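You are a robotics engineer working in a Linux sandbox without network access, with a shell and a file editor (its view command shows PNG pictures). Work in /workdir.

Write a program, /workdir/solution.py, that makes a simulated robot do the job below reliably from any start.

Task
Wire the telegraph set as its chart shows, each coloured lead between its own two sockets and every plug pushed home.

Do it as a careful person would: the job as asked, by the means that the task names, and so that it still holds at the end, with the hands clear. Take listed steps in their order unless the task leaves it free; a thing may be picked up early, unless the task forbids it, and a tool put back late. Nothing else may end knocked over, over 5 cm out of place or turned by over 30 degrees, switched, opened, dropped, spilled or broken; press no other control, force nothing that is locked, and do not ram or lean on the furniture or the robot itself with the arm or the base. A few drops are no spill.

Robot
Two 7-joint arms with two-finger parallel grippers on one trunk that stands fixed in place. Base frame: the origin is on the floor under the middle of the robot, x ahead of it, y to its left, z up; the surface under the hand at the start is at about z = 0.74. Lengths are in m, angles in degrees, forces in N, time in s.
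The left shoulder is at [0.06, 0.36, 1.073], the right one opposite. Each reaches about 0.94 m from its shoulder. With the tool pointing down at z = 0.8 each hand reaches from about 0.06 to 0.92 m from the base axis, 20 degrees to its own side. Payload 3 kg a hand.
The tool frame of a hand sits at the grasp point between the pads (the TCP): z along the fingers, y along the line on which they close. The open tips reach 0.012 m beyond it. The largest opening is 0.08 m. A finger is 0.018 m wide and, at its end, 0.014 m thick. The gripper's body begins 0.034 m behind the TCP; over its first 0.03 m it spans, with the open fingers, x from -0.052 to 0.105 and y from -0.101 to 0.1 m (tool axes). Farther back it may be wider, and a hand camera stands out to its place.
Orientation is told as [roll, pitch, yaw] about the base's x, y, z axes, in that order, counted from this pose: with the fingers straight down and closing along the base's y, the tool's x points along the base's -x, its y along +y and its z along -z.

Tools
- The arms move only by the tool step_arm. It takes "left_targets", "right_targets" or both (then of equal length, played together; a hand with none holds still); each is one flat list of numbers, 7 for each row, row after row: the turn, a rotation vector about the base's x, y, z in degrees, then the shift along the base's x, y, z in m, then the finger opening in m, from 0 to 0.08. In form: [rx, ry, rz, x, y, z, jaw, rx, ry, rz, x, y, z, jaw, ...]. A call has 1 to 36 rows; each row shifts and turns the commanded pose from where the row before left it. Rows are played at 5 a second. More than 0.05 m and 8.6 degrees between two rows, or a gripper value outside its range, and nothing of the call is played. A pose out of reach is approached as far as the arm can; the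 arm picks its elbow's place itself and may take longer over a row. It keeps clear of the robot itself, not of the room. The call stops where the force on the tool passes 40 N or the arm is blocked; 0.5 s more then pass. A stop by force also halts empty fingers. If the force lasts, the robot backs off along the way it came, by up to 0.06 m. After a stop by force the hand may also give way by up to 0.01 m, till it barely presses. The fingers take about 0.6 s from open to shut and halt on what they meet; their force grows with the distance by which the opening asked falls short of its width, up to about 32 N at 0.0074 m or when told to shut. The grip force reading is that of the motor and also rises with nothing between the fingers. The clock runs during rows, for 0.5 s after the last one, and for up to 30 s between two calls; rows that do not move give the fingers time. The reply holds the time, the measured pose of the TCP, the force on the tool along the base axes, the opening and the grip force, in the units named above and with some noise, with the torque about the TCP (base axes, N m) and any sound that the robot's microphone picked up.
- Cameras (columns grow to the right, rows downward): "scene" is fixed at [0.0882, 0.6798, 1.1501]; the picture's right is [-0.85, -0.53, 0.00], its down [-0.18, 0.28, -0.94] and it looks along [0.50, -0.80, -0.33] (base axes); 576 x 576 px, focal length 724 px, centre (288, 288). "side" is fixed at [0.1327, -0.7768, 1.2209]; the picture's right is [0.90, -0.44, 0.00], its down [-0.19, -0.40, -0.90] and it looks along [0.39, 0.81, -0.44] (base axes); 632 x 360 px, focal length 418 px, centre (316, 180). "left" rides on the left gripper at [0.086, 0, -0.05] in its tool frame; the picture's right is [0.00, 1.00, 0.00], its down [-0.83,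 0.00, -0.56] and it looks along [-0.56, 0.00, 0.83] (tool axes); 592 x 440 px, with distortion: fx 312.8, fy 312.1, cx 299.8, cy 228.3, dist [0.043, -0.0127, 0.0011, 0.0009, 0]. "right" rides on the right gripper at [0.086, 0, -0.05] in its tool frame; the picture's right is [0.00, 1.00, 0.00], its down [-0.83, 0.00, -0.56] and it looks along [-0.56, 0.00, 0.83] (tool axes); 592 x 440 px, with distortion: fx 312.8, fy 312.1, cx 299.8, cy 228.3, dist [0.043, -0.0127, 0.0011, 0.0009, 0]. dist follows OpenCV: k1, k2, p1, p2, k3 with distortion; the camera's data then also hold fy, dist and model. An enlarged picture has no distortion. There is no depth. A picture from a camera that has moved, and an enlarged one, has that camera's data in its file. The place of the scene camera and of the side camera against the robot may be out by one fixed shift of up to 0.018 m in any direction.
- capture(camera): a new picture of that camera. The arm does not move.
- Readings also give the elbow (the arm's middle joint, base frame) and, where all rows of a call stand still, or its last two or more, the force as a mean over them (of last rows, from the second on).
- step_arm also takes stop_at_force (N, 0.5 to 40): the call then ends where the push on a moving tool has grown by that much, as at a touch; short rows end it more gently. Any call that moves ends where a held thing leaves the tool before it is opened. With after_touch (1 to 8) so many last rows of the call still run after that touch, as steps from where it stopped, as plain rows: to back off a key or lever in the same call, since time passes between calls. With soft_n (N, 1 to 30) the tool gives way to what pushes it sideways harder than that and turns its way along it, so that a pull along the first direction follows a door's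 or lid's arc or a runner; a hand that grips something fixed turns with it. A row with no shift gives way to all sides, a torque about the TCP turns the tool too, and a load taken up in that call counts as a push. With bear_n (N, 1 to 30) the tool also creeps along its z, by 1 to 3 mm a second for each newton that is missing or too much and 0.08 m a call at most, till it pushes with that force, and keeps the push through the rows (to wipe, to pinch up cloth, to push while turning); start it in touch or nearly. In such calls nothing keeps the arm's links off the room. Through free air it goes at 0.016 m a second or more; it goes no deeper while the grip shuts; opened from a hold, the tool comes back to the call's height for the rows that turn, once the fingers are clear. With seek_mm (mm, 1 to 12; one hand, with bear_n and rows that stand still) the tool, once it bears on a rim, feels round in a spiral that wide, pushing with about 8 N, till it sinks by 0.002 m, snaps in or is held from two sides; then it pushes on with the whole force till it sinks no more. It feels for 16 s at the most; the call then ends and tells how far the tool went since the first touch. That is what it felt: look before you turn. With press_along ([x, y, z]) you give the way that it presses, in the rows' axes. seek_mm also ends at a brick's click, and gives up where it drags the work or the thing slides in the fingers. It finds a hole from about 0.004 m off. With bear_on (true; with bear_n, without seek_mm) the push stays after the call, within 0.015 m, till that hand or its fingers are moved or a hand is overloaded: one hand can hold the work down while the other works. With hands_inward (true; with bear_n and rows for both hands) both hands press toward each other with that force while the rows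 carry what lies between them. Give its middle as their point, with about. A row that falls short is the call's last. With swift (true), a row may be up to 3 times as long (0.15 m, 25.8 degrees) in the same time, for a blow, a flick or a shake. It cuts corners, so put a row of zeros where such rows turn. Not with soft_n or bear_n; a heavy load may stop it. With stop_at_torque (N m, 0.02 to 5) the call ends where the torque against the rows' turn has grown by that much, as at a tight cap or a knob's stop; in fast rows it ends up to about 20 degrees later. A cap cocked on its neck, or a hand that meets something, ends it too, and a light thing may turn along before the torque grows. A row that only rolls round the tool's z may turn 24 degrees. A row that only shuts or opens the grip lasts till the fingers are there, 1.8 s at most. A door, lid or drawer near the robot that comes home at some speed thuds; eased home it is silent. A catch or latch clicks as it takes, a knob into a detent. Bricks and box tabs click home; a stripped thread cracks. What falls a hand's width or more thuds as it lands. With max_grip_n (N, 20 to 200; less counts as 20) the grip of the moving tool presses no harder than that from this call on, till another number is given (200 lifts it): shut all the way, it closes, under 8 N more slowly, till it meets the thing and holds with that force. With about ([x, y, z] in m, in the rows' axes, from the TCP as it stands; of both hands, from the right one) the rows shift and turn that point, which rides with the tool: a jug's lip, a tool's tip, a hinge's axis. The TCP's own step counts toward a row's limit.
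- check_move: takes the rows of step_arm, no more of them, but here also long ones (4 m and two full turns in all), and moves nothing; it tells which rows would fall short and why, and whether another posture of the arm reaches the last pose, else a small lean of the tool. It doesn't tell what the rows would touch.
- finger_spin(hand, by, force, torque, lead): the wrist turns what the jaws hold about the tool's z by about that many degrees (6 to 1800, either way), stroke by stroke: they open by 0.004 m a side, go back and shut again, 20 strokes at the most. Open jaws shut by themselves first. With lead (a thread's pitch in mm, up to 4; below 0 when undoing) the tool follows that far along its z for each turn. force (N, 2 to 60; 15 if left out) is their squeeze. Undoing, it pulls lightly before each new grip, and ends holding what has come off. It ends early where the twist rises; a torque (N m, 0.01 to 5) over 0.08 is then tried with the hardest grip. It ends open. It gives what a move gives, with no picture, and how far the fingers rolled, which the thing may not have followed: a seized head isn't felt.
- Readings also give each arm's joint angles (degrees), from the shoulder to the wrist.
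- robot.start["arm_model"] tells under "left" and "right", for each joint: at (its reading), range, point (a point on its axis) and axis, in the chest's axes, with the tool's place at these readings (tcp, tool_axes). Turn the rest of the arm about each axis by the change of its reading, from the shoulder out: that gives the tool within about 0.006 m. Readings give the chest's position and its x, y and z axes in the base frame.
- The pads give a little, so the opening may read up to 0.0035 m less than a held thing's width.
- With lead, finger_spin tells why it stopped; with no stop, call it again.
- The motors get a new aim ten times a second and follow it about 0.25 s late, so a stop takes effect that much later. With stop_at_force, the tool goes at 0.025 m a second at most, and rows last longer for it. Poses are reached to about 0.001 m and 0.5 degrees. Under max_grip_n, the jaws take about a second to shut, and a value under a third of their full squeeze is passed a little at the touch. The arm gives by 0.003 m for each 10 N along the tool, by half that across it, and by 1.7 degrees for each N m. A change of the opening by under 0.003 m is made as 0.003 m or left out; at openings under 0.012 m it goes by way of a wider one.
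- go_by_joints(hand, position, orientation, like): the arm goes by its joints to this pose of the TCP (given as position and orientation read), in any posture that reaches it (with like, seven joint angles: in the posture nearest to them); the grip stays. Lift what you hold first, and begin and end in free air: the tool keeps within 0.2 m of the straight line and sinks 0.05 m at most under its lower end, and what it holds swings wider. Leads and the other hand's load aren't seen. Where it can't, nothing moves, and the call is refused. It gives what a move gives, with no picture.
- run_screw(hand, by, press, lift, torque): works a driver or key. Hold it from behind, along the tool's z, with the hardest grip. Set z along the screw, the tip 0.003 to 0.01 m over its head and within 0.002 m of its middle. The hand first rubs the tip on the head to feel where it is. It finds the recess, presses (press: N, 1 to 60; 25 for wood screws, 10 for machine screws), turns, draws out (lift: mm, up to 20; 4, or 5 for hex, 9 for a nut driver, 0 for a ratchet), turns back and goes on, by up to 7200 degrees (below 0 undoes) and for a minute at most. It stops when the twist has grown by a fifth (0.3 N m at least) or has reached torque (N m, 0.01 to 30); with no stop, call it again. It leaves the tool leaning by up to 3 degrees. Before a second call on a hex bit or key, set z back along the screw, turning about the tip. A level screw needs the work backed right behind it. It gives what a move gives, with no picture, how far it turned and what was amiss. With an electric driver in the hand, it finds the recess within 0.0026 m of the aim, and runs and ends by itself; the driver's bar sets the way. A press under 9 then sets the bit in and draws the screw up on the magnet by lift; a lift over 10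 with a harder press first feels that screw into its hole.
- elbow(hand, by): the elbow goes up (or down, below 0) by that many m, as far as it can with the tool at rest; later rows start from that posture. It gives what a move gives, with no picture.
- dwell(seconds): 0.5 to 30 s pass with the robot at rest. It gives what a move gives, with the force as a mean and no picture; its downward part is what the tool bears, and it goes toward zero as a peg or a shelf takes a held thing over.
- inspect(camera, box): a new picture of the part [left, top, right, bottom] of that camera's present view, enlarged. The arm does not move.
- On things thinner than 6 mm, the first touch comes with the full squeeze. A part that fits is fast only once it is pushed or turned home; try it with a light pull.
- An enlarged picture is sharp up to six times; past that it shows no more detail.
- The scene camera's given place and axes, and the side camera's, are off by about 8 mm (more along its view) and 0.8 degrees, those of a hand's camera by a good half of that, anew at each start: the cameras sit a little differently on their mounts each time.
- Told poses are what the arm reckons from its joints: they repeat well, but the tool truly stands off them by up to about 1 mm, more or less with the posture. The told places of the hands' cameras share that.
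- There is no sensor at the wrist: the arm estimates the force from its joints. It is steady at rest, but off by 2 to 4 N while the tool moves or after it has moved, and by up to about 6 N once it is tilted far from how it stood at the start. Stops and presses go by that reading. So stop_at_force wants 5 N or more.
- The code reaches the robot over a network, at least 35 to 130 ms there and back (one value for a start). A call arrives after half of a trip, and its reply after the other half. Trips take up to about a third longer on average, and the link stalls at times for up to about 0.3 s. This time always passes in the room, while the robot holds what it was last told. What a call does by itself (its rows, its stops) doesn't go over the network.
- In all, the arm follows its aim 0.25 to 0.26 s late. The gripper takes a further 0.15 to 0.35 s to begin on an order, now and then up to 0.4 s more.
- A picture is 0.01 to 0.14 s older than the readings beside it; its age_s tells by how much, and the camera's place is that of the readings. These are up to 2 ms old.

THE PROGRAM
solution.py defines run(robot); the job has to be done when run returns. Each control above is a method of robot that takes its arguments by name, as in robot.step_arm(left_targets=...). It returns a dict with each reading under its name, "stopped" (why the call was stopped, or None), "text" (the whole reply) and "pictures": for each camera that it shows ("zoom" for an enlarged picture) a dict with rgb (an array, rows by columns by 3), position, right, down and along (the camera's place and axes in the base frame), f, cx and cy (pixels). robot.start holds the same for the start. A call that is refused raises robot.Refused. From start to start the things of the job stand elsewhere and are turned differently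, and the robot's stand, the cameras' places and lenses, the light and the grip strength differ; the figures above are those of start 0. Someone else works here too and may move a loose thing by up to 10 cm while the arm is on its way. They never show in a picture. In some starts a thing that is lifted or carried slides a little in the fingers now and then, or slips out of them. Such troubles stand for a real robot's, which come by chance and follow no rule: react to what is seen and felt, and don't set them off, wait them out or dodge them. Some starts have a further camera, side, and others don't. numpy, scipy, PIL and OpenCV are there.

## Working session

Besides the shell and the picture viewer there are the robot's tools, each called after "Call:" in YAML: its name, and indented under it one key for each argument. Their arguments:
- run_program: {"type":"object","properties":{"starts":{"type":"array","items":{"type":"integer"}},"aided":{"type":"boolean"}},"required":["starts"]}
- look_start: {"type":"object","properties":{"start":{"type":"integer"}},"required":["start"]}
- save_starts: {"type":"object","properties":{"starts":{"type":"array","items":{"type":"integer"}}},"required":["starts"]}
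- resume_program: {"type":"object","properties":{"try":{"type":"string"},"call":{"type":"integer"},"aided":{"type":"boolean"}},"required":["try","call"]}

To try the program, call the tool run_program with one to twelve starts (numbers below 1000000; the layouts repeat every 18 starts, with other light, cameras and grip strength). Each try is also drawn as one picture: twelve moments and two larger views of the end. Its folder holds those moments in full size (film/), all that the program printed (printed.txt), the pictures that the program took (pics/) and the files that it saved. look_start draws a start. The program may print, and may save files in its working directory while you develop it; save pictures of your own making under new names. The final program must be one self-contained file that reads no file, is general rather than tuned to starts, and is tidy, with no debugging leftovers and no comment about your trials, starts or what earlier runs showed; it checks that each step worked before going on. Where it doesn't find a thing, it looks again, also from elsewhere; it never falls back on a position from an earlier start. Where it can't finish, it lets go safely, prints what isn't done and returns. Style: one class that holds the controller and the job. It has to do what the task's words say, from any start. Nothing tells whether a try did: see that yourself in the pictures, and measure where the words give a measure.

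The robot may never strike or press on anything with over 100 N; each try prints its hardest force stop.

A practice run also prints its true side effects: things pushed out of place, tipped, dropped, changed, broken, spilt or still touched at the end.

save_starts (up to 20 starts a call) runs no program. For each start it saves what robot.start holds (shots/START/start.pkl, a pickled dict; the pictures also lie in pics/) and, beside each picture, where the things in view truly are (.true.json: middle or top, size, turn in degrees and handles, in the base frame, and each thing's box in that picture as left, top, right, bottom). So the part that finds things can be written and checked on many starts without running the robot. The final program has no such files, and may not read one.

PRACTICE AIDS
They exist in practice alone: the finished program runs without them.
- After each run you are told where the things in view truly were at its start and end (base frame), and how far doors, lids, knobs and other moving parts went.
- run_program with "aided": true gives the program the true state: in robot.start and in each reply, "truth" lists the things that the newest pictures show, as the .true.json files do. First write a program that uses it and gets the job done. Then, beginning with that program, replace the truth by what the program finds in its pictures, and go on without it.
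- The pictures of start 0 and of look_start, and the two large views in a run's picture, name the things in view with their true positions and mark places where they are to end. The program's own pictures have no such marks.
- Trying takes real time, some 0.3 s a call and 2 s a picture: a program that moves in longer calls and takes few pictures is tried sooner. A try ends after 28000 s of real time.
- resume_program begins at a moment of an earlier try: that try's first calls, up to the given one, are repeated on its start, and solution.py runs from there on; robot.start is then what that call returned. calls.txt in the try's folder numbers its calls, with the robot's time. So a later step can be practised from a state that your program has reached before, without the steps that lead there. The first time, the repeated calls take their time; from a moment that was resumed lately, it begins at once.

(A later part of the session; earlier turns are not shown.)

```bash
cd /workdir && wc -l src/* && cat src/a_head.py
```

```text
  271 src/a_head.py
  139 src/b_table.py
  940 src/c_class.py
   94 src/z_dev.py
 1444 total
"""Wires the telegraph set as its chart shows.

The robot finds the set and calibrates both hand cameras on its sockets, reads the chart, and then
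works lead by lead: it maps the table, lays a lead out anew if it cannot be lifted as it lies, lifts
it by both plugs and pushes them home.  It looks again after every step and goes on from what it
sees.  Lengths are in m, angles in degrees, forces in N.
"""

from collections import Counter, namedtuple
from itertools import combinations, product
from types import SimpleNamespace

import cv2
import numpy as np
from scipy.ndimage import median_filter
from scipy.optimize import least_squares, minimize
from scipy.sparse import coo_matrix
from scipy.sparse.csgraph import dijkstra
from scipy.spatial.transform import Rotation
from scipy.stats import theilslopes

SIDE = {"left": 1, "right": -1}
OTHER = {"left": "right", "right": "left"}
UP = np.array([0.0, 0.0, 1.0])

# The leads' colours, and their log(R/G), log(B/G) less that of the wooden table.
COLOURS = ("red", "yellow", "green", "blue")
CHROMA = np.array([[1.15, 0.2], [0.1, -1.4], [-1.05, -0.28], [-0.75, 1.13]])
COLOUR_FLOOR = np.array([0.3, 0.25, 0.3, 0.48])

# The set.  Its frame lies in the middle of the row of sockets: x into the set, y to the left.
SOCKET_NAMES = ("BATTERY -", "BATTERY +", "KEY 1", "KEY 2", "NEEDLE 1", "NEEDLE 2", "SOUNDER 1", "SOUNDER 2")
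BOX_PITCH = 0.130
SOCKET_Y = np.array([(1.5 - k // 2) * BOX_PITCH + (0.5 - k % 2) * 0.058 for k in range(8)])
SOCKET_HEIGHT = 0.034
SET_DEPTH, BOARD_HALF_WIDTH, BOXES_HALF_WIDTH = 0.125, 0.265, 0.252

# A lead.
PIN, BARREL, SLEEVE = 0.014, 0.026, 0.010
BARREL_RADIUS = 0.007
CABLE, LEAD = 0.43, 0.48
OVERHANG = 0.055       # of a hanging cable behind the hand that holds its plug
CABLE_TOP = 0.0045     # fingertips this high above the table do not catch a cable that lies on it

# Distance and height of the hand, in lead lengths, on its way to lay a hanging lead out straight.
LAYING_ARC = np.array([[0.0, 0.97], [0.25, 0.93], [0.46, 0.82], [0.71, 0.61], [0.9, 0.31], [0.98, 0.08]])

# The hand.
TILT = 12.0            # forward lean with a plug, which keeps the gripper's body off the set's top
OPENING = 0.026
GRIP_BEHIND = 0.005    # of the TCP behind the middle of the barrel
TIP_DROP = 0.0136      # of the fingertips below the TCP
SAFE_HEIGHT = 0.18     # of the TCP above the table, clear of everything that stands on it
ARM_GIVE = 0.0003      # for each newton of push
PLUG_WIDTHS, CABLE_WIDTHS = (0.0112, 0.0145), (0.0008, 0.0075)

CELL = 0.001           # of the table maps
MOST_STEPS = 40

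Pose = namedtuple("Pose", "place yaw tilt")
Plug = namedtuple("Plug", "place yaw match")
Grip = namedtuple("Grip", "cost hand pose")


# ---------------------------------------------------------------------------------- geometry

def heading(yaw):
    return np.array([np.cos(np.radians(yaw)), np.sin(np.radians(yaw)), 0.0])


def yaw_of(vector):
    return np.degrees(np.arctan2(vector[1], vector[0]))


def wrap(angle):
    return (angle + 180.0) % 360.0 - 180.0


def wrist_yaw(hand, yaw):
    """The yaw as this hand's wrist turns to it: farther inward than outward."""
    return wrap(yaw + 10 * SIDE[hand]) - 10 * SIDE[hand]


def turn_of(pose):
    """Turn of a hand, whose frame has x ahead, y to the left and z up while the fingers point down."""
    return Rotation.from_euler("yz", [-pose.tilt, pose.yaw], degrees=True)


def shifted(pose, by):
    return pose._replace(place=pose.place + by)


def grid(*axes):
    return np.array(list(product(*axes)), float)


def spread(place, yaw, offsets):
    """Level offsets (ahead, to the left) from a place with a heading, as points."""
    return place + offsets[:, :1] * heading(yaw) + offsets[:, 1:] * heading(yaw + 90)


def set_points(set_pose, points):
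    """Points of the set's frame in the base frame; set_pose is x, y, z, yaw and the slope of the row."""
    return set_pose[:3] + Rotation.from_euler("xz", set_pose[[4, 3]], degrees=True).apply(points)


def socket_places(set_pose):
    return set_points(set_pose, np.outer(SOCKET_Y, [0, 1, 0]))


# What the open fingers cover as seen from above, and the gripper's outline in the hand's frame.
FINGERS = grid(np.arange(-0.010, 0.0111, 0.003), np.arange(-0.028, 0.0281, 0.004))
CAMERA = grid(np.arange(-0.105, -0.02, 0.01), [-0.022, 0.0, 0.022], [0.1])
BODY = np.vstack([grid([-0.03, 0.0, 0.03], np.linspace(-0.101, 0.101, 15), [0.05]),
                  grid([0.052], [-0.017, 0.017], [0.034]), CAMERA])

# Outlines of the set, and of a plug in a socket at its middle.
SET_CORNERS = np.vstack([grid([-0.002, SET_DEPTH], [-0.268, 0.268], [-SOCKET_HEIGHT, 0.031]),
                         grid([0.03, 0.1], [-0.25, 0.25], [0.115])])
PLUG_CORNERS = grid([0, -BARREL - SLEEVE], [-0.01, 0.01], [-0.01, 0.01])


# ---------------------------------------------------------------------------------- pictures

def camera_axes(picture):
    left, _, right = np.linalg.svd(np.array([picture["right"], picture["down"], picture["along"]], float))
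    return left @ right


def remounted(view, mount):
    """The view with a correction of its camera's mount: a shift and a turn in the hand's frame."""
    centre = view.told_centre + view.hand_turn @ mount[:3]
    axes = Rotation.from_rotvec(view.hand_turn @ mount[3:]).apply(view.told_axes)
    return SimpleNamespace(**{**vars(view), "centre": centre, "axes": axes})


def project(view, points):
    pixels = (points - view.centre) @ (view.lens @ view.axes).T
    return pixels[..., :2] / pixels[..., 2:]


def rectify(view, image, corner, across, down, size):
    """The image of a view on a plane grid with the given corner and steps."""
    homography = view.lens @ view.axes @ np.column_stack([across, down, corner - view.centre])
    return cv2.warpPerspective(image, homography, size, flags=cv2.INTER_LINEAR | cv2.WARP_INVERSE_MAP)


def silhouette(view, points):
    """Mask of the convex body with these corners."""
    mask = np.zeros(view.rgb.shape[:2], np.uint8)
    cv2.fillConvexPoly(mask, cv2.convexHull(project(view, points).round().astype(np.int32)), 1)
    return mask


def disc(diameter):
    return cv2.getStructuringElement(cv2.MORPH_ELLIPSE, (diameter, diameter))


def opened(mask, diameter):
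    """The mask without the parts that are thinner than diameter."""
    return cv2.morphologyEx(mask.astype(np.uint8), cv2.MORPH_OPEN, disc(diameter)) > 0


def pieces_of(mask, gap):
    """Numbers the connected pieces of a mask, bridging small gaps."""
    return cv2.connectedComponents(cv2.dilate(mask.astype(np.uint8), disc(gap)))[1]


def chroma_of(rgb):
    smooth = cv2.GaussianBlur(rgb.astype(np.float32), (0, 0), 0.6) + 4
    return np.log(smooth[..., [0, 2]] / smooth[..., [1]])


def colour_scores(rgb, table_chroma):
    """For each lead colour, how far a pixel's chroma lies on the way from the table's (0) to it (1)."""
    chroma = chroma_of(rgb) - table_chroma
    scale = (CHROMA ** 2).sum(1)
    along, aside = chroma @ CHROMA.T / scale, chroma @ (CHROMA[:, ::-1] * [1, -1]).T / scale
    return (along - 0.7 * np.abs(aside)).astype(np.float32)


def colour_labels(scores):
    """Index of the lead colour that each pixel has, or -1."""
    excess = scores - COLOUR_FLOOR
    return np.where(excess.max(-1) > 0, excess.argmax(-1), -1)


def peak(response):
    """Height and place (column, row) of the maximum; a maximum on the border has no height."""
    _, height, _, (col, row) = cv2.minMaxLoc(response)
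    if not (0 < col < response.shape[1] - 1 and 0 < row < response.shape[0] - 1):
        return 0.0, np.array([col, row], float)
    lines = response[row, col - 1:col + 2], response[row - 1:row + 2, col]
    return height, np.array([col, row]) + [0.5 * (a - c) / (a - 2 * b + c - 1e-9) for a, b, c in lines]


# ---------------------------------------------------------------------------------- the set and its chart

def search_set(view, socket_z):
    """Best match of the four light panels in a view, and the set's pose for it."""
    step = 0.004
    y, z = np.meshgrid(np.arange(-0.272, 0.2721, step), np.arange(0.040, -0.0281, -step))
    across = np.clip((0.055 - np.abs(y % BOX_PITCH - BOX_PITCH / 2)) / step + 0.5, 0, 1) * (np.abs(y) < 2 * BOX_PITCH)
    panels = (across * np.clip((0.023 - np.abs(z - 0.0065)) / step + 0.5, 0, 1)).astype(np.float32)
    light = cv2.GaussianBlur(np.sqrt(view.rgb[..., 1].astype(np.float32)), (0, 0), 1.0)
    best = 0.0, None
    for yaw, x in product(np.arange(-36, 36.1, 2), np.arange(0.42, 0.92, 0.005)):
        left = heading(yaw + 90)
        corner = np.array([x, 0, socket_z + 0.040]) - 0.6 * left
        strip = rectify(view, light, corner, step * left, -step * UP, (301, len(panels)))
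        response = cv2.matchTemplate(strip, panels, cv2.TM_CCOEFF_NORMED)[0]
        if response.max() > best[0]:
            middle = corner + (response.argmax() * step + 0.272) * left
            best = response.max(), np.array([middle[0], middle[1], socket_z, yaw, 0.0])
    return best


def find_rings(view, set_pose, sockets, reach):
    """Pixels of the brass rings that show within reach of where these sockets are expected."""
    step, half = 0.00025, 36
    radius = np.hypot(*np.mgrid[-half:half + 1, -half:half + 1]) * step
    ring = np.where(radius < 0.002, -0.2, np.clip((radius - 0.007) / 0.0005 + 0.5, 0, 1)).astype(np.float32)
    light = view.rgb[..., 1:].astype(np.float32).sum(-1)
    margin = int(reach / step)
    size = 2 * (margin + half) + 1
    across, down = step * heading(set_pose[3] + 90), -step * UP
    found = {}
    for socket in sockets:
        place = socket_places(set_pose)[socket]
        patch = rectify(view, light, place - (margin + half) * (across + down), across, down, (size, size))
        match, (col, row) = peak(cv2.matchTemplate(patch, ring, cv2.TM_CCOEFF_NORMED))
        pixel = project(view, place + (col - margin) * across + (row - margin) * down)
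        if match > 0.8 and np.all((pixel > 14) & (pixel < np.array(light.shape[::-1]) - 14)):
            found[socket] = pixel
    return found


def chart_dots(view, table_chroma):
    """Round dots of the leads' colours on light paper, as rows of column, row, radius and colour."""
    labels = colour_labels(colour_scores(view.rgb, table_chroma) - [0.0, 0.08, 0.0, 0.1])
    light = view.rgb.min(-1)
    paper = (labels < 0) & (light > 0.55 * cv2.dilate(light, disc(25))) & (light > 45)
    around = np.array([heading(angle)[:2] for angle in range(0, 360, 10)])
    dots = []
    for colour in range(len(COLOURS)):
        depth = cv2.distanceTransform((labels == colour).astype(np.uint8), cv2.DIST_L2, cv2.DIST_MASK_PRECISE)
        tops = (depth >= cv2.dilate(depth, disc(15))) & (depth > 2.5)
        for centre in cv2.connectedComponentsWithStats(cv2.dilate(tops.astype(np.uint8), disc(5)))[3][1:]:
            radius = cv2.getRectSubPix(depth, (3, 3), tuple(centre)).max()
            cols, rows = (centre + around * (1.4 * radius + 2)).round().astype(int).T
            inside = (cols >= 0) & (cols < light.shape[1]) & (rows >= 0) & (rows < light.shape[0])
            if inside.all() and paper[rows, cols].mean() > 0.68:
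                dots.append([*centre, radius, colour])
    return np.array(dots).reshape(-1, 4)


def read_chart(view, table_chroma):
    """Colour of each socket, from the chart's row of eight dots, or None."""
    dots = chart_dots(view, table_chroma)
    for first, last in combinations(dots[np.argsort(-dots[:, 0])], 2):
        span = last[:2] - first[:2]
        offsets = dots[:, :2] - first[:2]
        along, aside = offsets @ span / (span @ span), offsets @ [span[1], -span[0]] / (span @ span)
        in_row = (np.abs(aside) < 0.015) & (np.abs(along - 0.5) < 0.51)
        if in_row.sum() != 8:
            continue
        colours = dots[in_row, 3][np.argsort(along[in_row])].astype(int)
        gaps = np.diff(np.sort(along[in_row]))
        if np.array_equal(np.bincount(colours), [2, 2, 2, 2]) and gaps.max() < 2.2 * gaps.min():
            return [int(colour) for colour in colours]
    return None
```

```bash
cd /workdir && cat src/b_table.py
```

```text
# ---------------------------------------------------------------------------------- the leads

def cells_of(table, points):
    """Rows and columns of points in a map of the table."""
    index = ((np.atleast_2d(points) - table.corner)[:, :2] / CELL).round().astype(int)
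    return tuple(np.clip(index, 0, np.array(table.labels.shape) - 1).T)


def place_of(table, cells):
    """Points for rows and columns of a map of the table."""
    return table.corner + CELL * np.asarray(cells, float) @ np.eye(3)[:2]


def distance_to(mask):
    return cv2.distanceTransform((~mask).astype(np.uint8), cv2.DIST_L2, 5) * CELL


def find_edge(view, corner):
    """How far ahead the wooden table begins beside the greyer floor, searched from corner on; or None."""
    strip = rectify(view, view.rgb, corner + [0, view.centre[1] - 0.25, 0], [0, CELL, 0], [CELL, 0, 0], (500, 260))
    first = np.argmax(np.mean(strip.max(-1) > 0, axis=1) > 0.9) + 3
    greyness = median_filter(np.median(chroma_of(strip[first:]) @ [-1, 1], axis=1), 31, mode="mirror")
    steps = np.flatnonzero(greyness[:-10] - greyness[10:] > 0.08)
    return corner[0] + CELL * (first + steps[-1]) if len(steps) else None


def fit_plug(table, colour, near):
    """The plug of this colour that best matches the map within 0.01 of a point."""
    ahead, aside = np.meshgrid(np.arange(-28, 19) * CELL, np.arange(-12, 13) * CELL)
    radius = np.interp(ahead, [-0.0235, -0.0225, -0.0135, -0.0125], [0.002, 0.00275, 0.004, BARREL_RADIUS])
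    inside = np.minimum(radius - np.abs(aside), BARREL / 2 - ahead)
    shape = np.clip(inside / 0.0015 + 0.5, 0, 1).astype(np.float32)
    score = np.clip(table.scores[..., colour], COLOUR_FLOOR[colour] - 0.2, 0.75).astype(np.float32)

    def matches(row, col, yaw, margin):
        cos, sin, _ = heading(yaw)
        turn = np.array([[sin, cos], [cos, -sin]])
        warp = np.column_stack([turn, [col, row] - turn @ [28 + margin, 12 + margin]])
        patch = cv2.warpAffine(score, warp, (47 + 2 * margin, 25 + 2 * margin),
                               flags=cv2.INTER_LINEAR | cv2.WARP_INVERSE_MAP, borderMode=cv2.BORDER_REPLICATE)
        return cv2.matchTemplate(patch, shape, cv2.TM_CCOEFF_NORMED)

    cell = (near - table.corner)[:2] / CELL
    yaw = max(range(0, 360, 12), key=lambda yaw: matches(*cell, yaw, 10).max())
    offset = np.array(cv2.minMaxLoc(matches(*cell, yaw, 10))[3]) - 10.0
    start = np.append(spread(np.append(cell, 0), yaw, offset[None])[0, :2], yaw)
    best = minimize(lambda x: -matches(*x, 0).item(), start, method="Nelder-Mead",
                    options={"initial_simplex": start + np.vstack([np.zeros(3), np.diag([1, 1, 5])]), "xatol": 0.05})
    return Plug(place_of(table, best.x[:2]), wrap(best.x[2]), -best.fun)


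def find_plugs(table, colour):
    """Loose plugs of a colour, the best matches first.  A plug counts only with a cable on it."""
    own = (table.labels == colour) & ~table.on_plugged
    filled = cv2.GaussianBlur(own.astype(np.float32), (0, 0), 5)
    tops = (filled > 0.5) & (filled >= cv2.dilate(filled, np.ones((21, 21), np.uint8)))
    pieces = pieces_of(table.labels >= 0, 5)
    thin = own & (filled < 0.45)
    plugs = []
    for cell in cv2.connectedComponentsWithStats(tops.astype(np.uint8))[3][1:, ::-1]:
        plug = fit_plug(table, colour, place_of(table, cell))
        barrel = spread(plug.place, plug.yaw, grid(np.arange(-0.01, 0.011, 0.002), [-0.004, -0.002, 0, 0.002, 0.004]))
        strength = np.median(table.scores[..., colour][cells_of(table, barrel)])
        if plug.match > 0.68 and strength > 0.52 and all(np.linalg.norm(plug.place - other.place) > 0.011 for other in plugs):
            cable = place_of(table, np.argwhere(thin & (pieces == pieces[cells_of(table, plug.place)])))
            if (np.linalg.norm(cable - plug.place, axis=1) > 0.05).sum() > 15:
                plugs.append(plug)
    return sorted(plugs, key=lambda plug: -plug.match)


def trace_cable(table, colour, start, end=None):
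    """Points every 0.005 along a cable from start to end, or else to the farthest place where it shows."""
    labels = table.labels[::2, ::2]
    own = np.clip(table.scores[::2, ::2, colour], 0, 1)
    cost = np.select([labels == colour, labels >= 0, ~table.open[::2, ::2]], [2.0 - own, 4.0, 6.0], 25.0)
    nodes = np.arange(cost.size).reshape(cost.shape)
    pairs = ((nodes[:, :-1], nodes[:, 1:], 1.0), (nodes[:-1], nodes[1:], 1.0),
             (nodes[:-1, :-1], nodes[1:, 1:], 1.414), (nodes[:-1, 1:], nodes[1:, :-1], 1.414))
    first, second = (np.concatenate([pair[k].ravel() for pair in pairs]) for k in (0, 1))
    weights = np.concatenate([(cost.flat[a] + cost.flat[b]).ravel() * length / 2 for a, b, length in pairs])

    def node(point):
        return nodes[tuple(index[0] // 2 for index in cells_of(table, point))]

    graph = coo_matrix((weights, (first, second)), shape=(cost.size, cost.size))
    effort, before = dijkstra(graph, directed=False, indices=node(start), return_predecessors=True)
    if end is None:
        pieces = pieces_of(labels >= 0, 5).ravel()
        path = [np.argmax(effort * (labels.ravel() == colour) * (pieces == pieces[node(start)]))]
    else:
        path = [node(end)]
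    while before[path[-1]] >= 0:
        path.append(before[path[-1]])
    points = place_of(table, 2 * np.column_stack(np.unravel_index(path[::-1], cost.shape)))
    points[2:-2] = (points[:-4] + points[1:-3] + points[2:-2] + points[3:-1] + points[4:])[:len(points[2:-2])] / 5
    length = np.append(0, np.cumsum(np.linalg.norm(np.diff(points, axis=0), axis=1)))
    return np.column_stack([np.interp(np.arange(0, length[-1] + 0.002, 0.005), length, axis) for axis in points.T])


def fit_held_plug(view, table_chroma, colour):
    """Front of the barrel and upward pitch of a plug between the fingers, from a view in the hand's frame."""
    image = cv2.GaussianBlur(np.sqrt(view.rgb.astype(np.float32)), (0, 0), 1.5)
    slopes = np.stack([cv2.Sobel(image, cv2.CV_32F, *order, ksize=3) / 8 for order in ((1, 0), (0, 1))], -1)
    own = cv2.blur((colour_labels(colour_scores(view.rgb, table_chroma)) == colour).astype(np.float32), (5, 5))

    def rim(centres, pitch, radius, angles):
        """Pixels on circles round the plug's axis, and the outward directions there."""
        up = np.array([-np.sin(np.radians(pitch)), 0, np.cos(np.radians(pitch))])
        outward = np.outer(np.cos(np.radians(angles)), up) + np.outer(np.sin(np.radians(angles)), [0, 1, 0])
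        pixels = project(view, centres[..., None, :] + radius * outward)
        normals = pixels - project(view, centres)[..., None, :]
        cols, rows = np.moveaxis(np.clip(pixels.round(), 0, np.array(own.shape[::-1]) - 1).astype(int), -1, 0)
        return (rows, cols), normals / np.linalg.norm(normals, axis=-1, keepdims=True)

    def edge(*circle):
        cells, normals = rim(*circle)
        contrast = np.linalg.norm(np.einsum("...cd,...d->...c", slopes[cells], normals), axis=-1)
        return (contrast / (contrast + 0.15)).mean(-1)

    def rear_match(rear, pitch):
        angles = np.linspace(-150, 150, 61)
        return edge(rear, pitch, 0.0069, angles) + 0.3 * own[rim(rear, pitch, 0.0056, angles)[0]].mean(-1)

    def front_of(rear, pitch):
        return rear + BARREL * np.array([np.cos(np.radians(pitch)), 0, np.sin(np.radians(pitch))])

    def front_match(rear, pitch):
        return edge(front_of(rear, pitch), pitch, 0.0069, np.linspace(-50, 50, 31))

    rears = grid(np.arange(-0.020, 0.0041, 0.0008), np.arange(-0.0028, 0.003, 0.0004), np.arange(-0.016, 0.0041, 0.0004))
    rear = rears[np.argmax(np.concatenate([rear_match(part, -TILT) for part in np.array_split(rears, 12)]))]
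    pitch = max(np.arange(-28, 15, 0.5), key=lambda pitch: front_match(rear, pitch) - 0.002 * abs(pitch + TILT))
    start = np.append(rear * 1000, pitch)
    best = minimize(lambda x: -rear_match(x[:3] / 1000, x[3]) - 0.5 * front_match(x[:3] / 1000, x[3]), start,
                    method="Nelder-Mead", options={"initial_simplex": start + np.vstack([np.zeros(4), np.diag([0.6, 0.2, 0.3, 1])])})
    rear, pitch = best.x[:3] / 1000, best.x[3]
    return front_of(rear, pitch), pitch, rear_match(rear, pitch)
```

```bash
cd /workdir && sed -n 1,480p src/c_class.py
```

```text
class Wiring:
    """The controller and the job.  A step that does not work out raises RuntimeError."""

    def __init__(self, robot):
        self.robot = robot
        self.readings = robot.start
        self.opening = dict.fromkeys(SIDE, OPENING)
        self.pictures = robot.start["pictures"]
        self.shoulder, self.camera, self.mount, self.table_chroma = {}, {}, {}, {}
        for hand in SIDE:
            picture, turn = self.pictures[hand], self.turn(hand).as_matrix()
            self.camera[hand] = (picture["position"] - self.pose(hand).place) @ turn, camera_axes(picture) @ turn
            self.shoulder[hand] = np.add(robot.start["chest position"], robot.start["arm_model"][hand]["point"][0])
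            self.mount[hand] = np.zeros(6)
        self.table_z = 0.74
        self.edge = None                # how far ahead the table begins
        self.table = None               # the latest map of the table
        self.set_pose = None
        self.wanted = None              # the colour that each socket is to get
        self.plugged = set()            # sockets that have their plug
        self.holding = {}               # hand: colour of the lead in it
        self.picked_at = {}             # hand: where it took that lead, or can safely put it back
        self.uppermost = None           # colour of a lead that has just been laid on top of all others
        self.failed_grips = []
        self.catches = Counter()        # colour: how often the lead has caught on something
        self.rearranged = Counter()     # colour: how often the lead has been moved about
        self.pushed_again = Counter()   # socket: how often its plug has been pushed once more

    # ------------------------------------------------------------------------------ moving

    def turn(self, hand):
        return Rotation.from_euler("xyz", self.readings[hand + "_orientation"], degrees=True)

    def pose(self, hand):
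        _, pitch, yaw = self.readings[hand + "_orientation"]
        return Pose(np.array(self.readings[hand + "_position"]), wrist_yaw(hand, yaw), -pitch)

    def height(self, hand):
        return self.pose(hand).place[2] - self.table_z

    def rest(self, hand):
        return Pose(np.array([0.42, 0.40 * SIDE[hand], self.table_z + 0.26]), 0.0, 0.0)

    def out_of_the_way(self, hand):
        return shifted(self.rest(hand), [-0.06, 0.2 * SIDE[hand], 0.02])

    def at_height(self, pose, height):
        return shifted(pose, UP * (self.table_z + height - pose.place[2]))

    def at_set(self, ahead, left, up):
        return set_points(self.set_pose, [ahead, left, up])

    @property
    def set_yaw(self):
        return self.set_pose[3]

    @property
    def inward(self):
        """The way in which a plug goes into the set."""
        return heading(self.set_yaw)

    def rows(self, paths, step, angle):
        """Rows that take the hands through their poses together."""
        rows = {hand: [] for hand in paths}
        poses = {hand: self.pose(hand) for hand in paths}
        turns = {hand: self.turn(hand) for hand in paths}
        for goals in zip(*paths.values()):
            changes = {hand: [b - a for a, b in zip(poses[hand], goal)] for hand, goal in zip(paths, goals)}
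            count = int(max(max(np.linalg.norm(way) / step, np.hypot(yaw, tilt) / angle)
                            for way, yaw, tilt in changes.values())) + 1
            for hand, _ in product(paths, range(count)):
                poses[hand] = Pose(*(now + change / count for now, change in zip(poses[hand], changes[hand])))
                twist = (turn_of(poses[hand]) * turns[hand].inv()).as_rotvec(degrees=True)
                turns[hand] = turn_of(poses[hand])
                rows[hand].append([*twist, *(changes[hand][0] / count), self.opening[hand]])
        return rows

    @staticmethod
    def targets(rows, first=0):
        return {hand + "_targets": np.ravel(part[first:first + 36]).tolist() for hand, part in rows.items()}

    def move(self, paths, step=0.04, guard=None):
        """Takes the hands through their poses.  With guard, a push of that size ends the move: then False."""
        rows = self.rows(paths, step, 7.5)
        options = {"stop_at_force": guard} if guard else {}
        for first in range(0, len(next(iter(rows.values()))), 36):
            self.readings = self.robot.step_arm(**self.targets(rows, first), **options)
            stopped = self.readings["stopped"]
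            if stopped and "left the tool" in stopped:
                raise RuntimeError("the lead has slipped out of the fingers")
            if stopped and guard:
                return False
            if stopped:
                raise RuntimeError("the arm was stopped on its way")
        for hand, path in paths.items():
            pose = self.pose(hand)
            if np.linalg.norm(pose.place - path[-1].place) > 0.012 or abs(pose.yaw - path[-1].yaw) > 5:
                raise RuntimeError(f"the {hand} arm fell short")
        return True

    def nudge(self, hand, shift=(0.0, 0.0, 0.0), **options):
        """Shifts the commanded pose, so that a hand that bears on something pushes harder."""
        rows = [[0.0, 0.0, 0.0, *part, self.opening[hand]] for part in (shift, np.zeros(3))]
        self.readings = self.robot.step_arm(**self.targets({hand: rows}), **options)

    def set_fingers(self, hand, opening):
        self.opening[hand] = opening
        self.nudge(hand)

    def grips_within(self, hand, widths):
        return widths[0] < self.readings[hand + "_opening"] < widths[1]

    def can_move(self, paths):
        return "fall short" not in self.robot.check_move(**self.targets(self.rows(paths, 1.0, 45.0)))["text"]

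    def within_reach(self, hand, pose):
        """A quick and rough test of the arm's length and its wrist's range."""
        arm = (pose.place - 0.04 * heading(pose.yaw) - self.shoulder[hand])[:2]
        return 0.28 < np.linalg.norm(arm) < 0.81 and -200 < SIDE[hand] * (pose.yaw - yaw_of(arm)) < 150

    def rise(self, hands):
        """Draws the hands up along their fingers, out of whatever they are next to."""
        paths = {}
        for hand in hands:
            pose, missing = self.pose(hand), max(0.0, SAFE_HEIGHT - self.height(hand))
            first = shifted(pose, turn_of(pose).apply(UP) * min(missing, 0.05))
            paths[hand] = [first, shifted(first, UP * max(0.0, missing - 0.05))]
        self.move(paths)

    def touch_down(self, hand, pose, lift=0.001, least=0.0):
        """Lowers the hand at pose till it touches, and eases off by lift, with the tips at least so high.

        Tells whether the touch came at the table or on a cable that lies flat.
        """
        self.move({hand: [self.at_height(pose, 0.06)]})
        if self.move({hand: [self.at_height(pose, TIP_DROP + 0.007)]}, step=0.004, guard=8):
            self.move({hand: [self.at_height(pose, TIP_DROP - 0.007)]}, step=0.001, guard=6)
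        touch = self.height(hand) - TIP_DROP
        self.move({hand: [self.at_height(pose, TIP_DROP + max(touch + lift, least))]})
        return touch < 0.0065

    def park(self):
        self.move({hand: [self.rest(hand)] for hand in SIDE})

    # ------------------------------------------------------------------------------ looking

    def aimed(self, hand, target, distance, yaw, elevation):
        """The pose in which the hand's camera looks at target, so steeply and from so far."""
        centre, axes = self.camera[hand]
        pose = Pose(target, yaw, np.degrees(np.arcsin(-axes[2, 2])) - elevation)
        return shifted(pose, -turn_of(pose).apply(centre + distance * axes[2]))

    def look(self, hand, box=None):
        """A view from the hand's camera, or an enlarged one of a box in its picture."""
        if box is None:
            picture = self.robot.capture(camera=hand)["pictures"][hand]
        else:
            picture = self.robot.inspect(camera=hand, box=box)["pictures"]["zoom"]
        lens = np.array([[picture["f"], 0, picture["cx"] - 0.5],
                         [0, picture.get("fy", picture["f"]), picture["cy"] - 0.5], [0, 0, 1]])
        rgb = np.ascontiguousarray(picture["rgb"], np.uint8)
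        if "dist" in picture:
            rgb = cv2.undistort(rgb, lens, np.array(picture["dist"], float))
        axes = camera_axes(picture)
        view = SimpleNamespace(hand=hand, rgb=rgb, lens=lens, told_centre=np.array(picture["position"]),
                               told_axes=axes, hand_turn=axes.T @ self.camera[hand][1])
        return remounted(view, self.mount[hand])

    def look_closely(self, hand, target, half_width):
        """An enlarged view that reaches half_width to either side of target."""
        picture = self.pictures[hand]
        centre, axes = self.camera[hand]
        seen = axes @ (self.turn(hand).inv().apply(target - self.pose(hand).place) - centre - self.mount[hand][:3])
        size = np.array(picture["rgb"].shape[1::-1])
        half = np.minimum(picture["f"] * half_width / seen[2] * np.array([1.0, 0.75]), size / 2)
        middle = np.clip(picture["f"] * seen[:2] / seen[2] + [picture["cx"], picture["cy"]], half, size - half)
        return self.look(hand, [int(edge) for edge in (*(middle - half), *(middle + half))])

    # ------------------------------------------------------------------------------ the set and its chart

    def free_sockets(self):
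        return [socket for socket in range(8) if socket not in self.plugged]

    def sockets_for(self, colour):
        """The sockets that still wait for a plug of this colour."""
        return [socket for socket in self.free_sockets() if self.wanted[socket] == colour]

    def sockets_with(self, colour):
        return [socket for socket in self.plugged if self.wanted[socket] == colour]

    def fit_set(self, views, reach, leeway, calibrate=False):
        """Fits the set's pose to the rings in the views, and with calibrate the cameras' mounts too.

        Gives the pose and, for each view, the sockets whose rings agree with it.
        """
        views = [remounted(view, self.mount[view.hand]) for view in views]
        rings = [find_rings(view, self.set_pose, self.free_sockets(), reach) for view in views]
        start = np.concatenate([self.set_pose, *self.mount.values(), np.zeros(3 * len(views))])
        mount_leeway = np.repeat([0.02, 0.03], 3) * (1.0 if calibrate else 1e-4)
        scale = np.concatenate([leeway, mount_leeway, mount_leeway, np.full(3 * len(views), 0.0004)])

        def misses(x):
            values = start + x * scale
            mounts, places = dict(zip(SIDE, values[5:17].reshape(2, 6))), socket_places(values[:5])
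            return [project(remounted(view, mounts[view.hand]), places[list(seen)] + jitter)
                    - np.reshape(list(seen.values()), (-1, 2))
                    for view, seen, jitter in zip(views, rings, values[17:].reshape(-1, 3))]

        def residuals(x):
            errors = np.concatenate(misses(x)).ravel() / 0.25
            return np.append(errors / (1 + errors ** 2 / 9) ** 0.25, x)

        x = least_squares(residuals, np.zeros(len(start))).x
        if calibrate:
            self.mount = dict(zip(SIDE, (start + x * scale)[5:17].reshape(2, 6)))
        agreeing = [[socket for socket, miss in zip(seen, errors) if np.linalg.norm(miss) < 1.5]
                    for seen, errors in zip(rings, misses(x))]
        return (start + x * scale)[:5], agreeing

    def search_for_set(self):
        """The set's rough pose, wherever it stands."""
        socket_z = self.table_z + SOCKET_HEIGHT
        for hand, y, distance in (("left", 0, 0.48), ("right", -0.15, 0.48), ("left", 0.2, 0.48), ("right", 0, 0.55)):
            pose = self.aimed(hand, np.array([0.67, y, socket_z]), distance, 0.0, 42.0)
            self.move({hand: [pose], OTHER[hand]: [self.rest(OTHER[hand])]})
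            match, set_pose = search_set(self.look(hand), socket_z)
            if match > 0.55:
                return set_pose
        raise RuntimeError("the telegraph set is not to be seen")

    def view_set(self, distance=0.32, yaw=0.0, elevation=45.0):
        """Both hands look at their half of the set's front."""
        self.move({hand: [self.aimed(hand, self.at_set(0, 0.16 * side, 0), distance, self.set_yaw + yaw, elevation)]
                   for hand, side in SIDE.items()})
        return [self.look(hand) for hand in SIDE]

    def calibrate(self):
        """Finds the cameras' mounts, the set's pose and the table's height, colour and edge from views all round."""
        self.mount = {hand: np.zeros(6) for hand in SIDE}
        self.set_pose = self.search_for_set()
        views = self.view_set()
        for view in views:
            patch = rectify(view, view.rgb, self.at_set(-0.14, 0.16 * SIDE[view.hand] - 0.12, -SOCKET_HEIGHT),
                            0.002 * heading(self.set_yaw + 90), 0.002 * self.inward, (120, 60))
            self.table_chroma[view.hand] = np.median(chroma_of(patch).reshape(-1, 2), axis=0)
        for stance in ((0.25, 35.0, 42.0), (0.24, 0.0, 65.0), (0.25, -35.0, 42.0), (0.23, 0.0, 32.0)):
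            views += self.view_set(*stance)
        for reach in (0.024, 0.024, 0.006):
            self.set_pose, rings = self.fit_set(views, reach, [0.03, 0.03, 0.01, 3.0, 0.5], calibrate=True)
        if min(sum(map(len, rings[0::2])), sum(map(len, rings[1::2]))) < 12:
            raise RuntimeError("too few sockets show to calibrate the cameras")
        self.table_z = socket_places(self.set_pose)[:, 2].min() - SOCKET_HEIGHT
        self.edge = self.measure_edge()

    def measure_edge(self):
        """Looks down at the table's front edge; if it does not show, only a strip before the set is trusted."""
        x = self.set_pose[0]
        self.move({hand: [self.aimed(hand, np.array([x - 0.14, 0.2 * side, self.table_z]), 0.4, 0.0, 82.0)]
                   for hand, side in SIDE.items()})
        found = [find_edge(self.look(hand), np.array([x - 0.42, 0.0, self.table_z])) for hand in SIDE]
        return min((edge for edge in found if edge), default=x - 0.25)

    def check_set(self):
        """Measures the set's pose anew, searching for the set first if it is no longer where it was."""
        for reach, leeway in ((0.008, [0.005, 0.005, 0.002, 1.0, 0.3]), (0.022, [0.015, 0.015, 0.001, 1.0, 0.1])):
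            set_pose, rings = self.fit_set(self.view_set(), reach, leeway)
            if len(set().union(*rings)) > 0.6 * len(self.free_sockets()):
                self.set_pose = set_pose
                return
            found = self.search_for_set()
            if np.linalg.norm(found[:3] - self.set_pose[:3]) < 0.012 and abs(found[3] - self.set_yaw) < 2.5:
                return
            self.set_pose = found

    def find_chart(self):
        """Reads the chart behind the set, from other places too if the first view does not do."""
        near = "left" if self.set_pose[1] > 0 else "right"
        far = OTHER[near]
        stances = ((near, 0.0, 0.5, 0.27), (far, 0.1, 0.45, 0.25), (near, 0.15, 0.45, 0.27),
                   (far, 0.3, 0.5, 0.3), (near, 0.35, 0.5, 0.3), (near, 0.0, 0.4, 0.4))
        for hand, aside, distance, half_width in stances:
            target = self.at_set(0.26, aside * SIDE[hand], 0.15)
            pose = self.aimed(hand, target, distance, -8.0 * SIDE[hand], 24.0)
            paths = {hand: [pose], OTHER[hand]: [self.rest(OTHER[hand])]}
            if self.can_move(paths):
                self.move(paths)
                self.wanted = read_chart(self.look_closely(hand, target, half_width), self.table_chroma[hand])
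                if self.wanted:
                    return
        raise RuntimeError("the chart cannot be read")

    # ------------------------------------------------------------------------------ the table

    def masks(self, view, whole):
        """Where a view shows the set and the plugs in it, if it holds the whole set, and where no finger hides it."""
        tool = view.told_centre - view.hand_turn @ self.camera[view.hand][0]
        tips, roots = self.opening[view.hand] / 2 + np.array([0.016, 0.034])
        fingers = np.vstack([grid([-0.011, 0.011], [-tips, tips], [-0.014]),
                             grid([-0.014, 0.014], [-roots, roots], [0.03])])
        hidden = silhouette(view, tool + fingers @ view.hand_turn.T)
        on_set, on_plugged = np.zeros_like(hidden), np.zeros_like(hidden)
        if whole:
            on_set = silhouette(view, set_points(self.set_pose, SET_CORNERS))
            for socket in self.plugged:
                on_plugged |= silhouette(view, set_points(self.set_pose, PLUG_CORNERS + [0, SOCKET_Y[socket], 0]))
        return on_set, on_plugged, 1 - hidden

    def map_table(self, views, corner, size, whole=False):
        """A map of the level plane through corner, each cell taken from the nearest camera that sees it."""
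        shape = tuple(int(length / CELL) for length in size)
        layers, nearest = np.zeros(shape + (8,), np.float32), np.full(shape, np.inf)
        for view in views:
            images = (*np.moveaxis(colour_scores(view.rgb, self.table_chroma[view.hand]), -1, 0),
                      view.rgb.max(-1) / np.median(view.rgb.max(-1)), *self.masks(view, whole))
            seen = np.dstack([rectify(view, image.astype(np.float32), corner, [0, CELL, 0], [CELL, 0, 0], shape[::-1])
                              for image in images])
            aside = np.abs(corner[1] + CELL * np.arange(shape[1]) - view.centre[1])
            distance = np.where(seen[..., 7] > 0.99, aside, np.inf)
            layers[distance < nearest] = seen[distance < nearest]
            nearest = np.minimum(distance, nearest)
        is_open = np.isfinite(nearest) & (layers[..., 5] < 0.5)
        scores = layers[..., :4] * is_open[..., None]
        labels = colour_labels(scores)
        bulky = np.any([opened(labels == colour, 9) for colour in range(len(COLOURS))], axis=0)
        return SimpleNamespace(corner=corner, open=is_open, scores=scores, labels=labels, bulky=bulky,
                               light=layers[..., 4], on_plugged=layers[..., 6] > 0.5)

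    def survey(self, shift=(0.0, 0.0, 0.0)):
        """Maps the table from above and gives the unfinished leads that show."""
        middle = np.array([self.set_pose[0] - 0.09, self.set_pose[1] / 2, self.table_z]) + shift
        self.opening = dict.fromkeys(SIDE, 0.002)
        self.move({hand: [self.aimed(hand, middle + [0, 0.21 * side, 0], 0.39, 0.0, 74.0)]
                   for hand, side in SIDE.items()})
        corner = np.array([self.set_pose[0] - 0.38, -0.62, self.table_z + BARREL_RADIUS])
        self.table = self.map_table([self.look(hand) for hand in SIDE], corner, (0.56, 1.24), whole=True)
        self.opening = dict.fromkeys(SIDE, OPENING)
        self.park()
        plugs = [find_plugs(self.table, colour)[:len(self.sockets_for(colour))] for colour in range(len(COLOURS))]
        self.map_obstacles(sum(plugs, []))
        return [self.describe_lead(colour, found) for colour, found in enumerate(plugs)
                if found or len(self.sockets_for(colour)) == 1]

    def map_obstacles(self, plugs):
        """Adds to the map the room that is left by the set, by its wired loops and by other things."""
        table = self.table
        pieces = pieces_of(table.labels >= 0, 7)
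        on_leads = np.isin(pieces, [*(pieces[cells_of(table, plug.place)][0] for plug in plugs),
                                    *np.unique(pieces[table.on_plugged])]) & (pieces > 0)
        odd = ((table.scores.max(-1) > 0.32) | (table.light < 0.25)) & table.open & ~on_leads
        odd[:max(0, int((self.edge + 0.008 - table.corner[0]) / CELL))] = False

        places = place_of(table, np.moveaxis(np.indices(odd.shape), 0, -1)) - self.set_pose[:3]
        ahead, left = places @ self.inward, places @ heading(self.set_yaw + 90)
        table.set_room = distance_to((ahead > 0) & (np.abs(left) < BOARD_HALF_WIDTH))
        boxes = (ahead > 0) & (np.abs(left) < BOXES_HALF_WIDTH)
        table.room = distance_to(boxes | opened(odd, 9) & (table.set_room > 0.02))
        in_line = [np.abs(left - SOCKET_Y[socket]) < BARREL_RADIUS for socket in self.plugged]
        table.plug_room = distance_to((ahead > -BARREL - SLEEVE) & np.any([*in_line, ahead > 0.1], axis=0))

        loops = np.zeros(odd.shape, np.uint8)
        for colour in range(len(COLOURS)):
            if not self.sockets_for(colour):
                near = np.hypot(ahead, left - SOCKET_Y[self.sockets_with(colour)].mean()) < LEAD / 2 + 0.03
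                cells = np.argwhere(opened(table.labels == colour, 3) & on_leads & near)
                ends = np.column_stack(cells_of(table, socket_places(self.set_pose)[self.sockets_with(colour)]))
                cv2.fillConvexPoly(loops, cv2.convexHull(np.vstack([cells, ends])[:, ::-1].astype(np.int32)), 1)
        table.loop_room = distance_to(loops > 0)

    def describe_lead(self, colour, plugs):
        """A lead's course and its loose ends: each with its plug, if that shows, and the best grip on that."""
        table = self.table
        sockets = self.sockets_for(colour)
        plugs = sorted(plugs, key=lambda plug: -plug.place[1])
        anchors = [self.at_set(-BARREL - SLEEVE, SOCKET_Y[socket], 0) for socket in self.sockets_with(colour)]
        path = trace_cable(table, colour, *anchors, *(plug.place for plug in plugs))
        plugs += [None] * (len(sockets) - len(plugs))
        ends = [SimpleNamespace(plug=plug, path=course) for plug, course in zip(plugs[::-1], (path[::-1], path))]
        ends.sort(key=lambda end: -end.path[0, 1])
        for end, hand in zip(ends, SIDE):
            hands = self.hands_for(sockets[0]) if anchors else [hand]
            end.grip = end.plug and self.best_grip(self.plug_grips(colour, end.plug, hands))
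            end.in_loop = table.loop_room[cells_of(table, end.path[0])][0] < 0.012
            end.cramped = not end.grip and table.set_room[cells_of(table, end.path[0])][0] < 0.112
            end.under_set = np.flatnonzero(table.set_room[cells_of(table, end.path)] < 0.002)
        crossing = set(table.labels[cells_of(table, np.vstack([path, (path[1:] + path[:-1]) / 2]))]) - {-1, colour}
        return SimpleNamespace(colour=colour, ends=ends, half_wired=bool(anchors),
                               covered=[other for other in crossing if len(self.sockets_for(other)) == 2],
                               trapped=not anchors and len(ends[0].under_set) > 1)

    # ------------------------------------------------------------------------------ planning grips

    def hands_for(self, socket):
        """The hands that reach a socket, the nearer one first."""
        pose = Pose(self.at_set(-0.018, SOCKET_Y[socket], 0), self.set_yaw, TILT)
        hands = sorted(SIDE, key=lambda hand: -SIDE[hand] * pose.place[1])
        return [hand for hand in hands if self.within_reach(hand, pose)] or hands[:1]

    def room_at(self, pose):
        """The room to spare round a hand that comes down on the table at pose."""
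        table, turn = self.table, turn_of(pose)
        body, camera = (cells_of(table, pose.place + turn.apply(part)) for part in (BODY, CAMERA))
        fingers = cells_of(table, spread(pose.place, pose.yaw, FINGERS))
        rooms = table.room[body], table.plug_room[camera], table.plug_room[fingers], table.set_room[fingers]
        return min(*map(np.min, rooms), pose.place[0] - self.edge) - 0.005

    def clutter(self, table, colour, pose):
        """0 where the fingers come down on bare table, over 1 beside a loose cable, infinite where they cannot."""
        cells = cells_of(table, spread(pose.place, pose.yaw, FINGERS))
        labels = table.labels[cells]
        foreign = (labels >= 0) & (labels != colour)
        wired = any(self.sockets_with(other) for other in set(labels[foreign]))
        if wired or table.bulky[cells][foreign].any() or (foreign & (np.abs(FINGERS[:, 1]) < 0.005)).sum() > 3:
            return np.inf
        return foreign.any() + foreign.mean()

    def grips(self, colour, place, yaws, hands, tilts):
        """Possible grips at a place; yaws gives each yaw its cost."""
        failures = sum(np.linalg.norm((place - failed)[:2]) < 0.012 for failed in self.failed_grips)
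        for hand, (yaw, cost), tilt in product(hands, yaws, tilts):
            pose = Pose(place, wrist_yaw(hand, yaw), tilt)
            if failures < 2 and self.within_reach(hand, pose) and self.room_at(pose) > 0:
                cost += self.clutter(self.table, colour, pose) + failures
                if np.isfinite(cost):
                    yield Grip(cost + (TILT - tilt) / 100 - 0.2 * SIDE[hand] * place[1], hand, pose)

    def plug_grips(self, colour, plug, hands, tilts=(TILT,), cost=0.0):
        """Grips along a plug or a little aslant, which the closing fingers set right."""
        yaws = [(plug.yaw + slant, cost + abs(slant) / 60) for slant in (0, -9, 9, -18, 18)]
        return self.grips(colour, plug.place - GRIP_BEHIND * heading(plug.yaw), yaws, hands, tilts)

    def cable_grips(self, colour, path):
        """Grips on bare stretches of a cable that face the start of its path, the cheaper the nearer to that."""
        for index in range(8, len(path) // 2, 2):
            along = yaw_of(path[index - 2] - path[index + 2])
            yaws = [(along + slant, index / 20 + abs(slant) / 100) for slant in (0, -20, 20, -40, 40)]
            if self.table.labels[cells_of(self.table, path[index])][0] == colour:
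                yield from (grip for grip in self.grips(colour, path[index], yaws, SIDE, (TILT, 0.0))
                            if self.clutter(self.table, colour, grip.pose) == 0)

    def best_grip(self, grips):
        """The cheapest of these grips that the arm really gets to."""
        for grip in sorted(grips, key=lambda grip: grip.cost)[:12]:
            if self.can_move({grip.hand: [self.at_height(grip.pose, height) for height in (SAFE_HEIGHT, TIP_DROP)]}):
                return grip
        return None

    def clearance(self, colour):
        """Map of the distance to the leads of the other colours."""
        return distance_to((self.table.labels >= 0) & (self.table.labels != colour))

    def spot_cost(self, hand, place, yaw, clearance):
        """How likely it is that this hand cannot grip a plug that is laid down at about this place."""
        pose = Pose(place, wrist_yaw(hand, yaw), TILT)
        room = self.room_at(pose)
        if room < 0 or not self.within_reach(hand, pose):
            return np.inf
        gaps = clearance[cells_of(self.table, spread(place, yaw, FINGERS))]
        margins = np.array([room, place[0] - self.edge - 0.03, gaps.min()])
        return np.exp(-margins / 0.012).sum() + 5 * np.mean(gaps == 0)

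    def best_course(self, hand, options):
        """Of (cost, poses) pairs, the cheapest poses that the hand can follow."""
        for cost, poses in sorted(options, key=lambda option: option[0])[:25]:
            if np.isfinite(cost) and self.can_move({hand: poses}):
                return poses
        raise RuntimeError("there is no place to lay the lead down")

    # ------------------------------------------------------------------------------ handling leads

    def close_on(self, hand, colour, pose, widths, least=0.0):
        """Comes down at pose and grips, with the tips at least so high; the fingers have to stop within widths."""
        if self.touch_down(hand, pose, 0.0005 if least else 0.001, least):
            self.set_fingers(hand, 0.0)
            if self.grips_within(hand, widths):
                self.holding[hand], self.picked_at[hand] = colour, pose
                return
        self.failed_grips.append(pose.place)
        self.release(hand)
```

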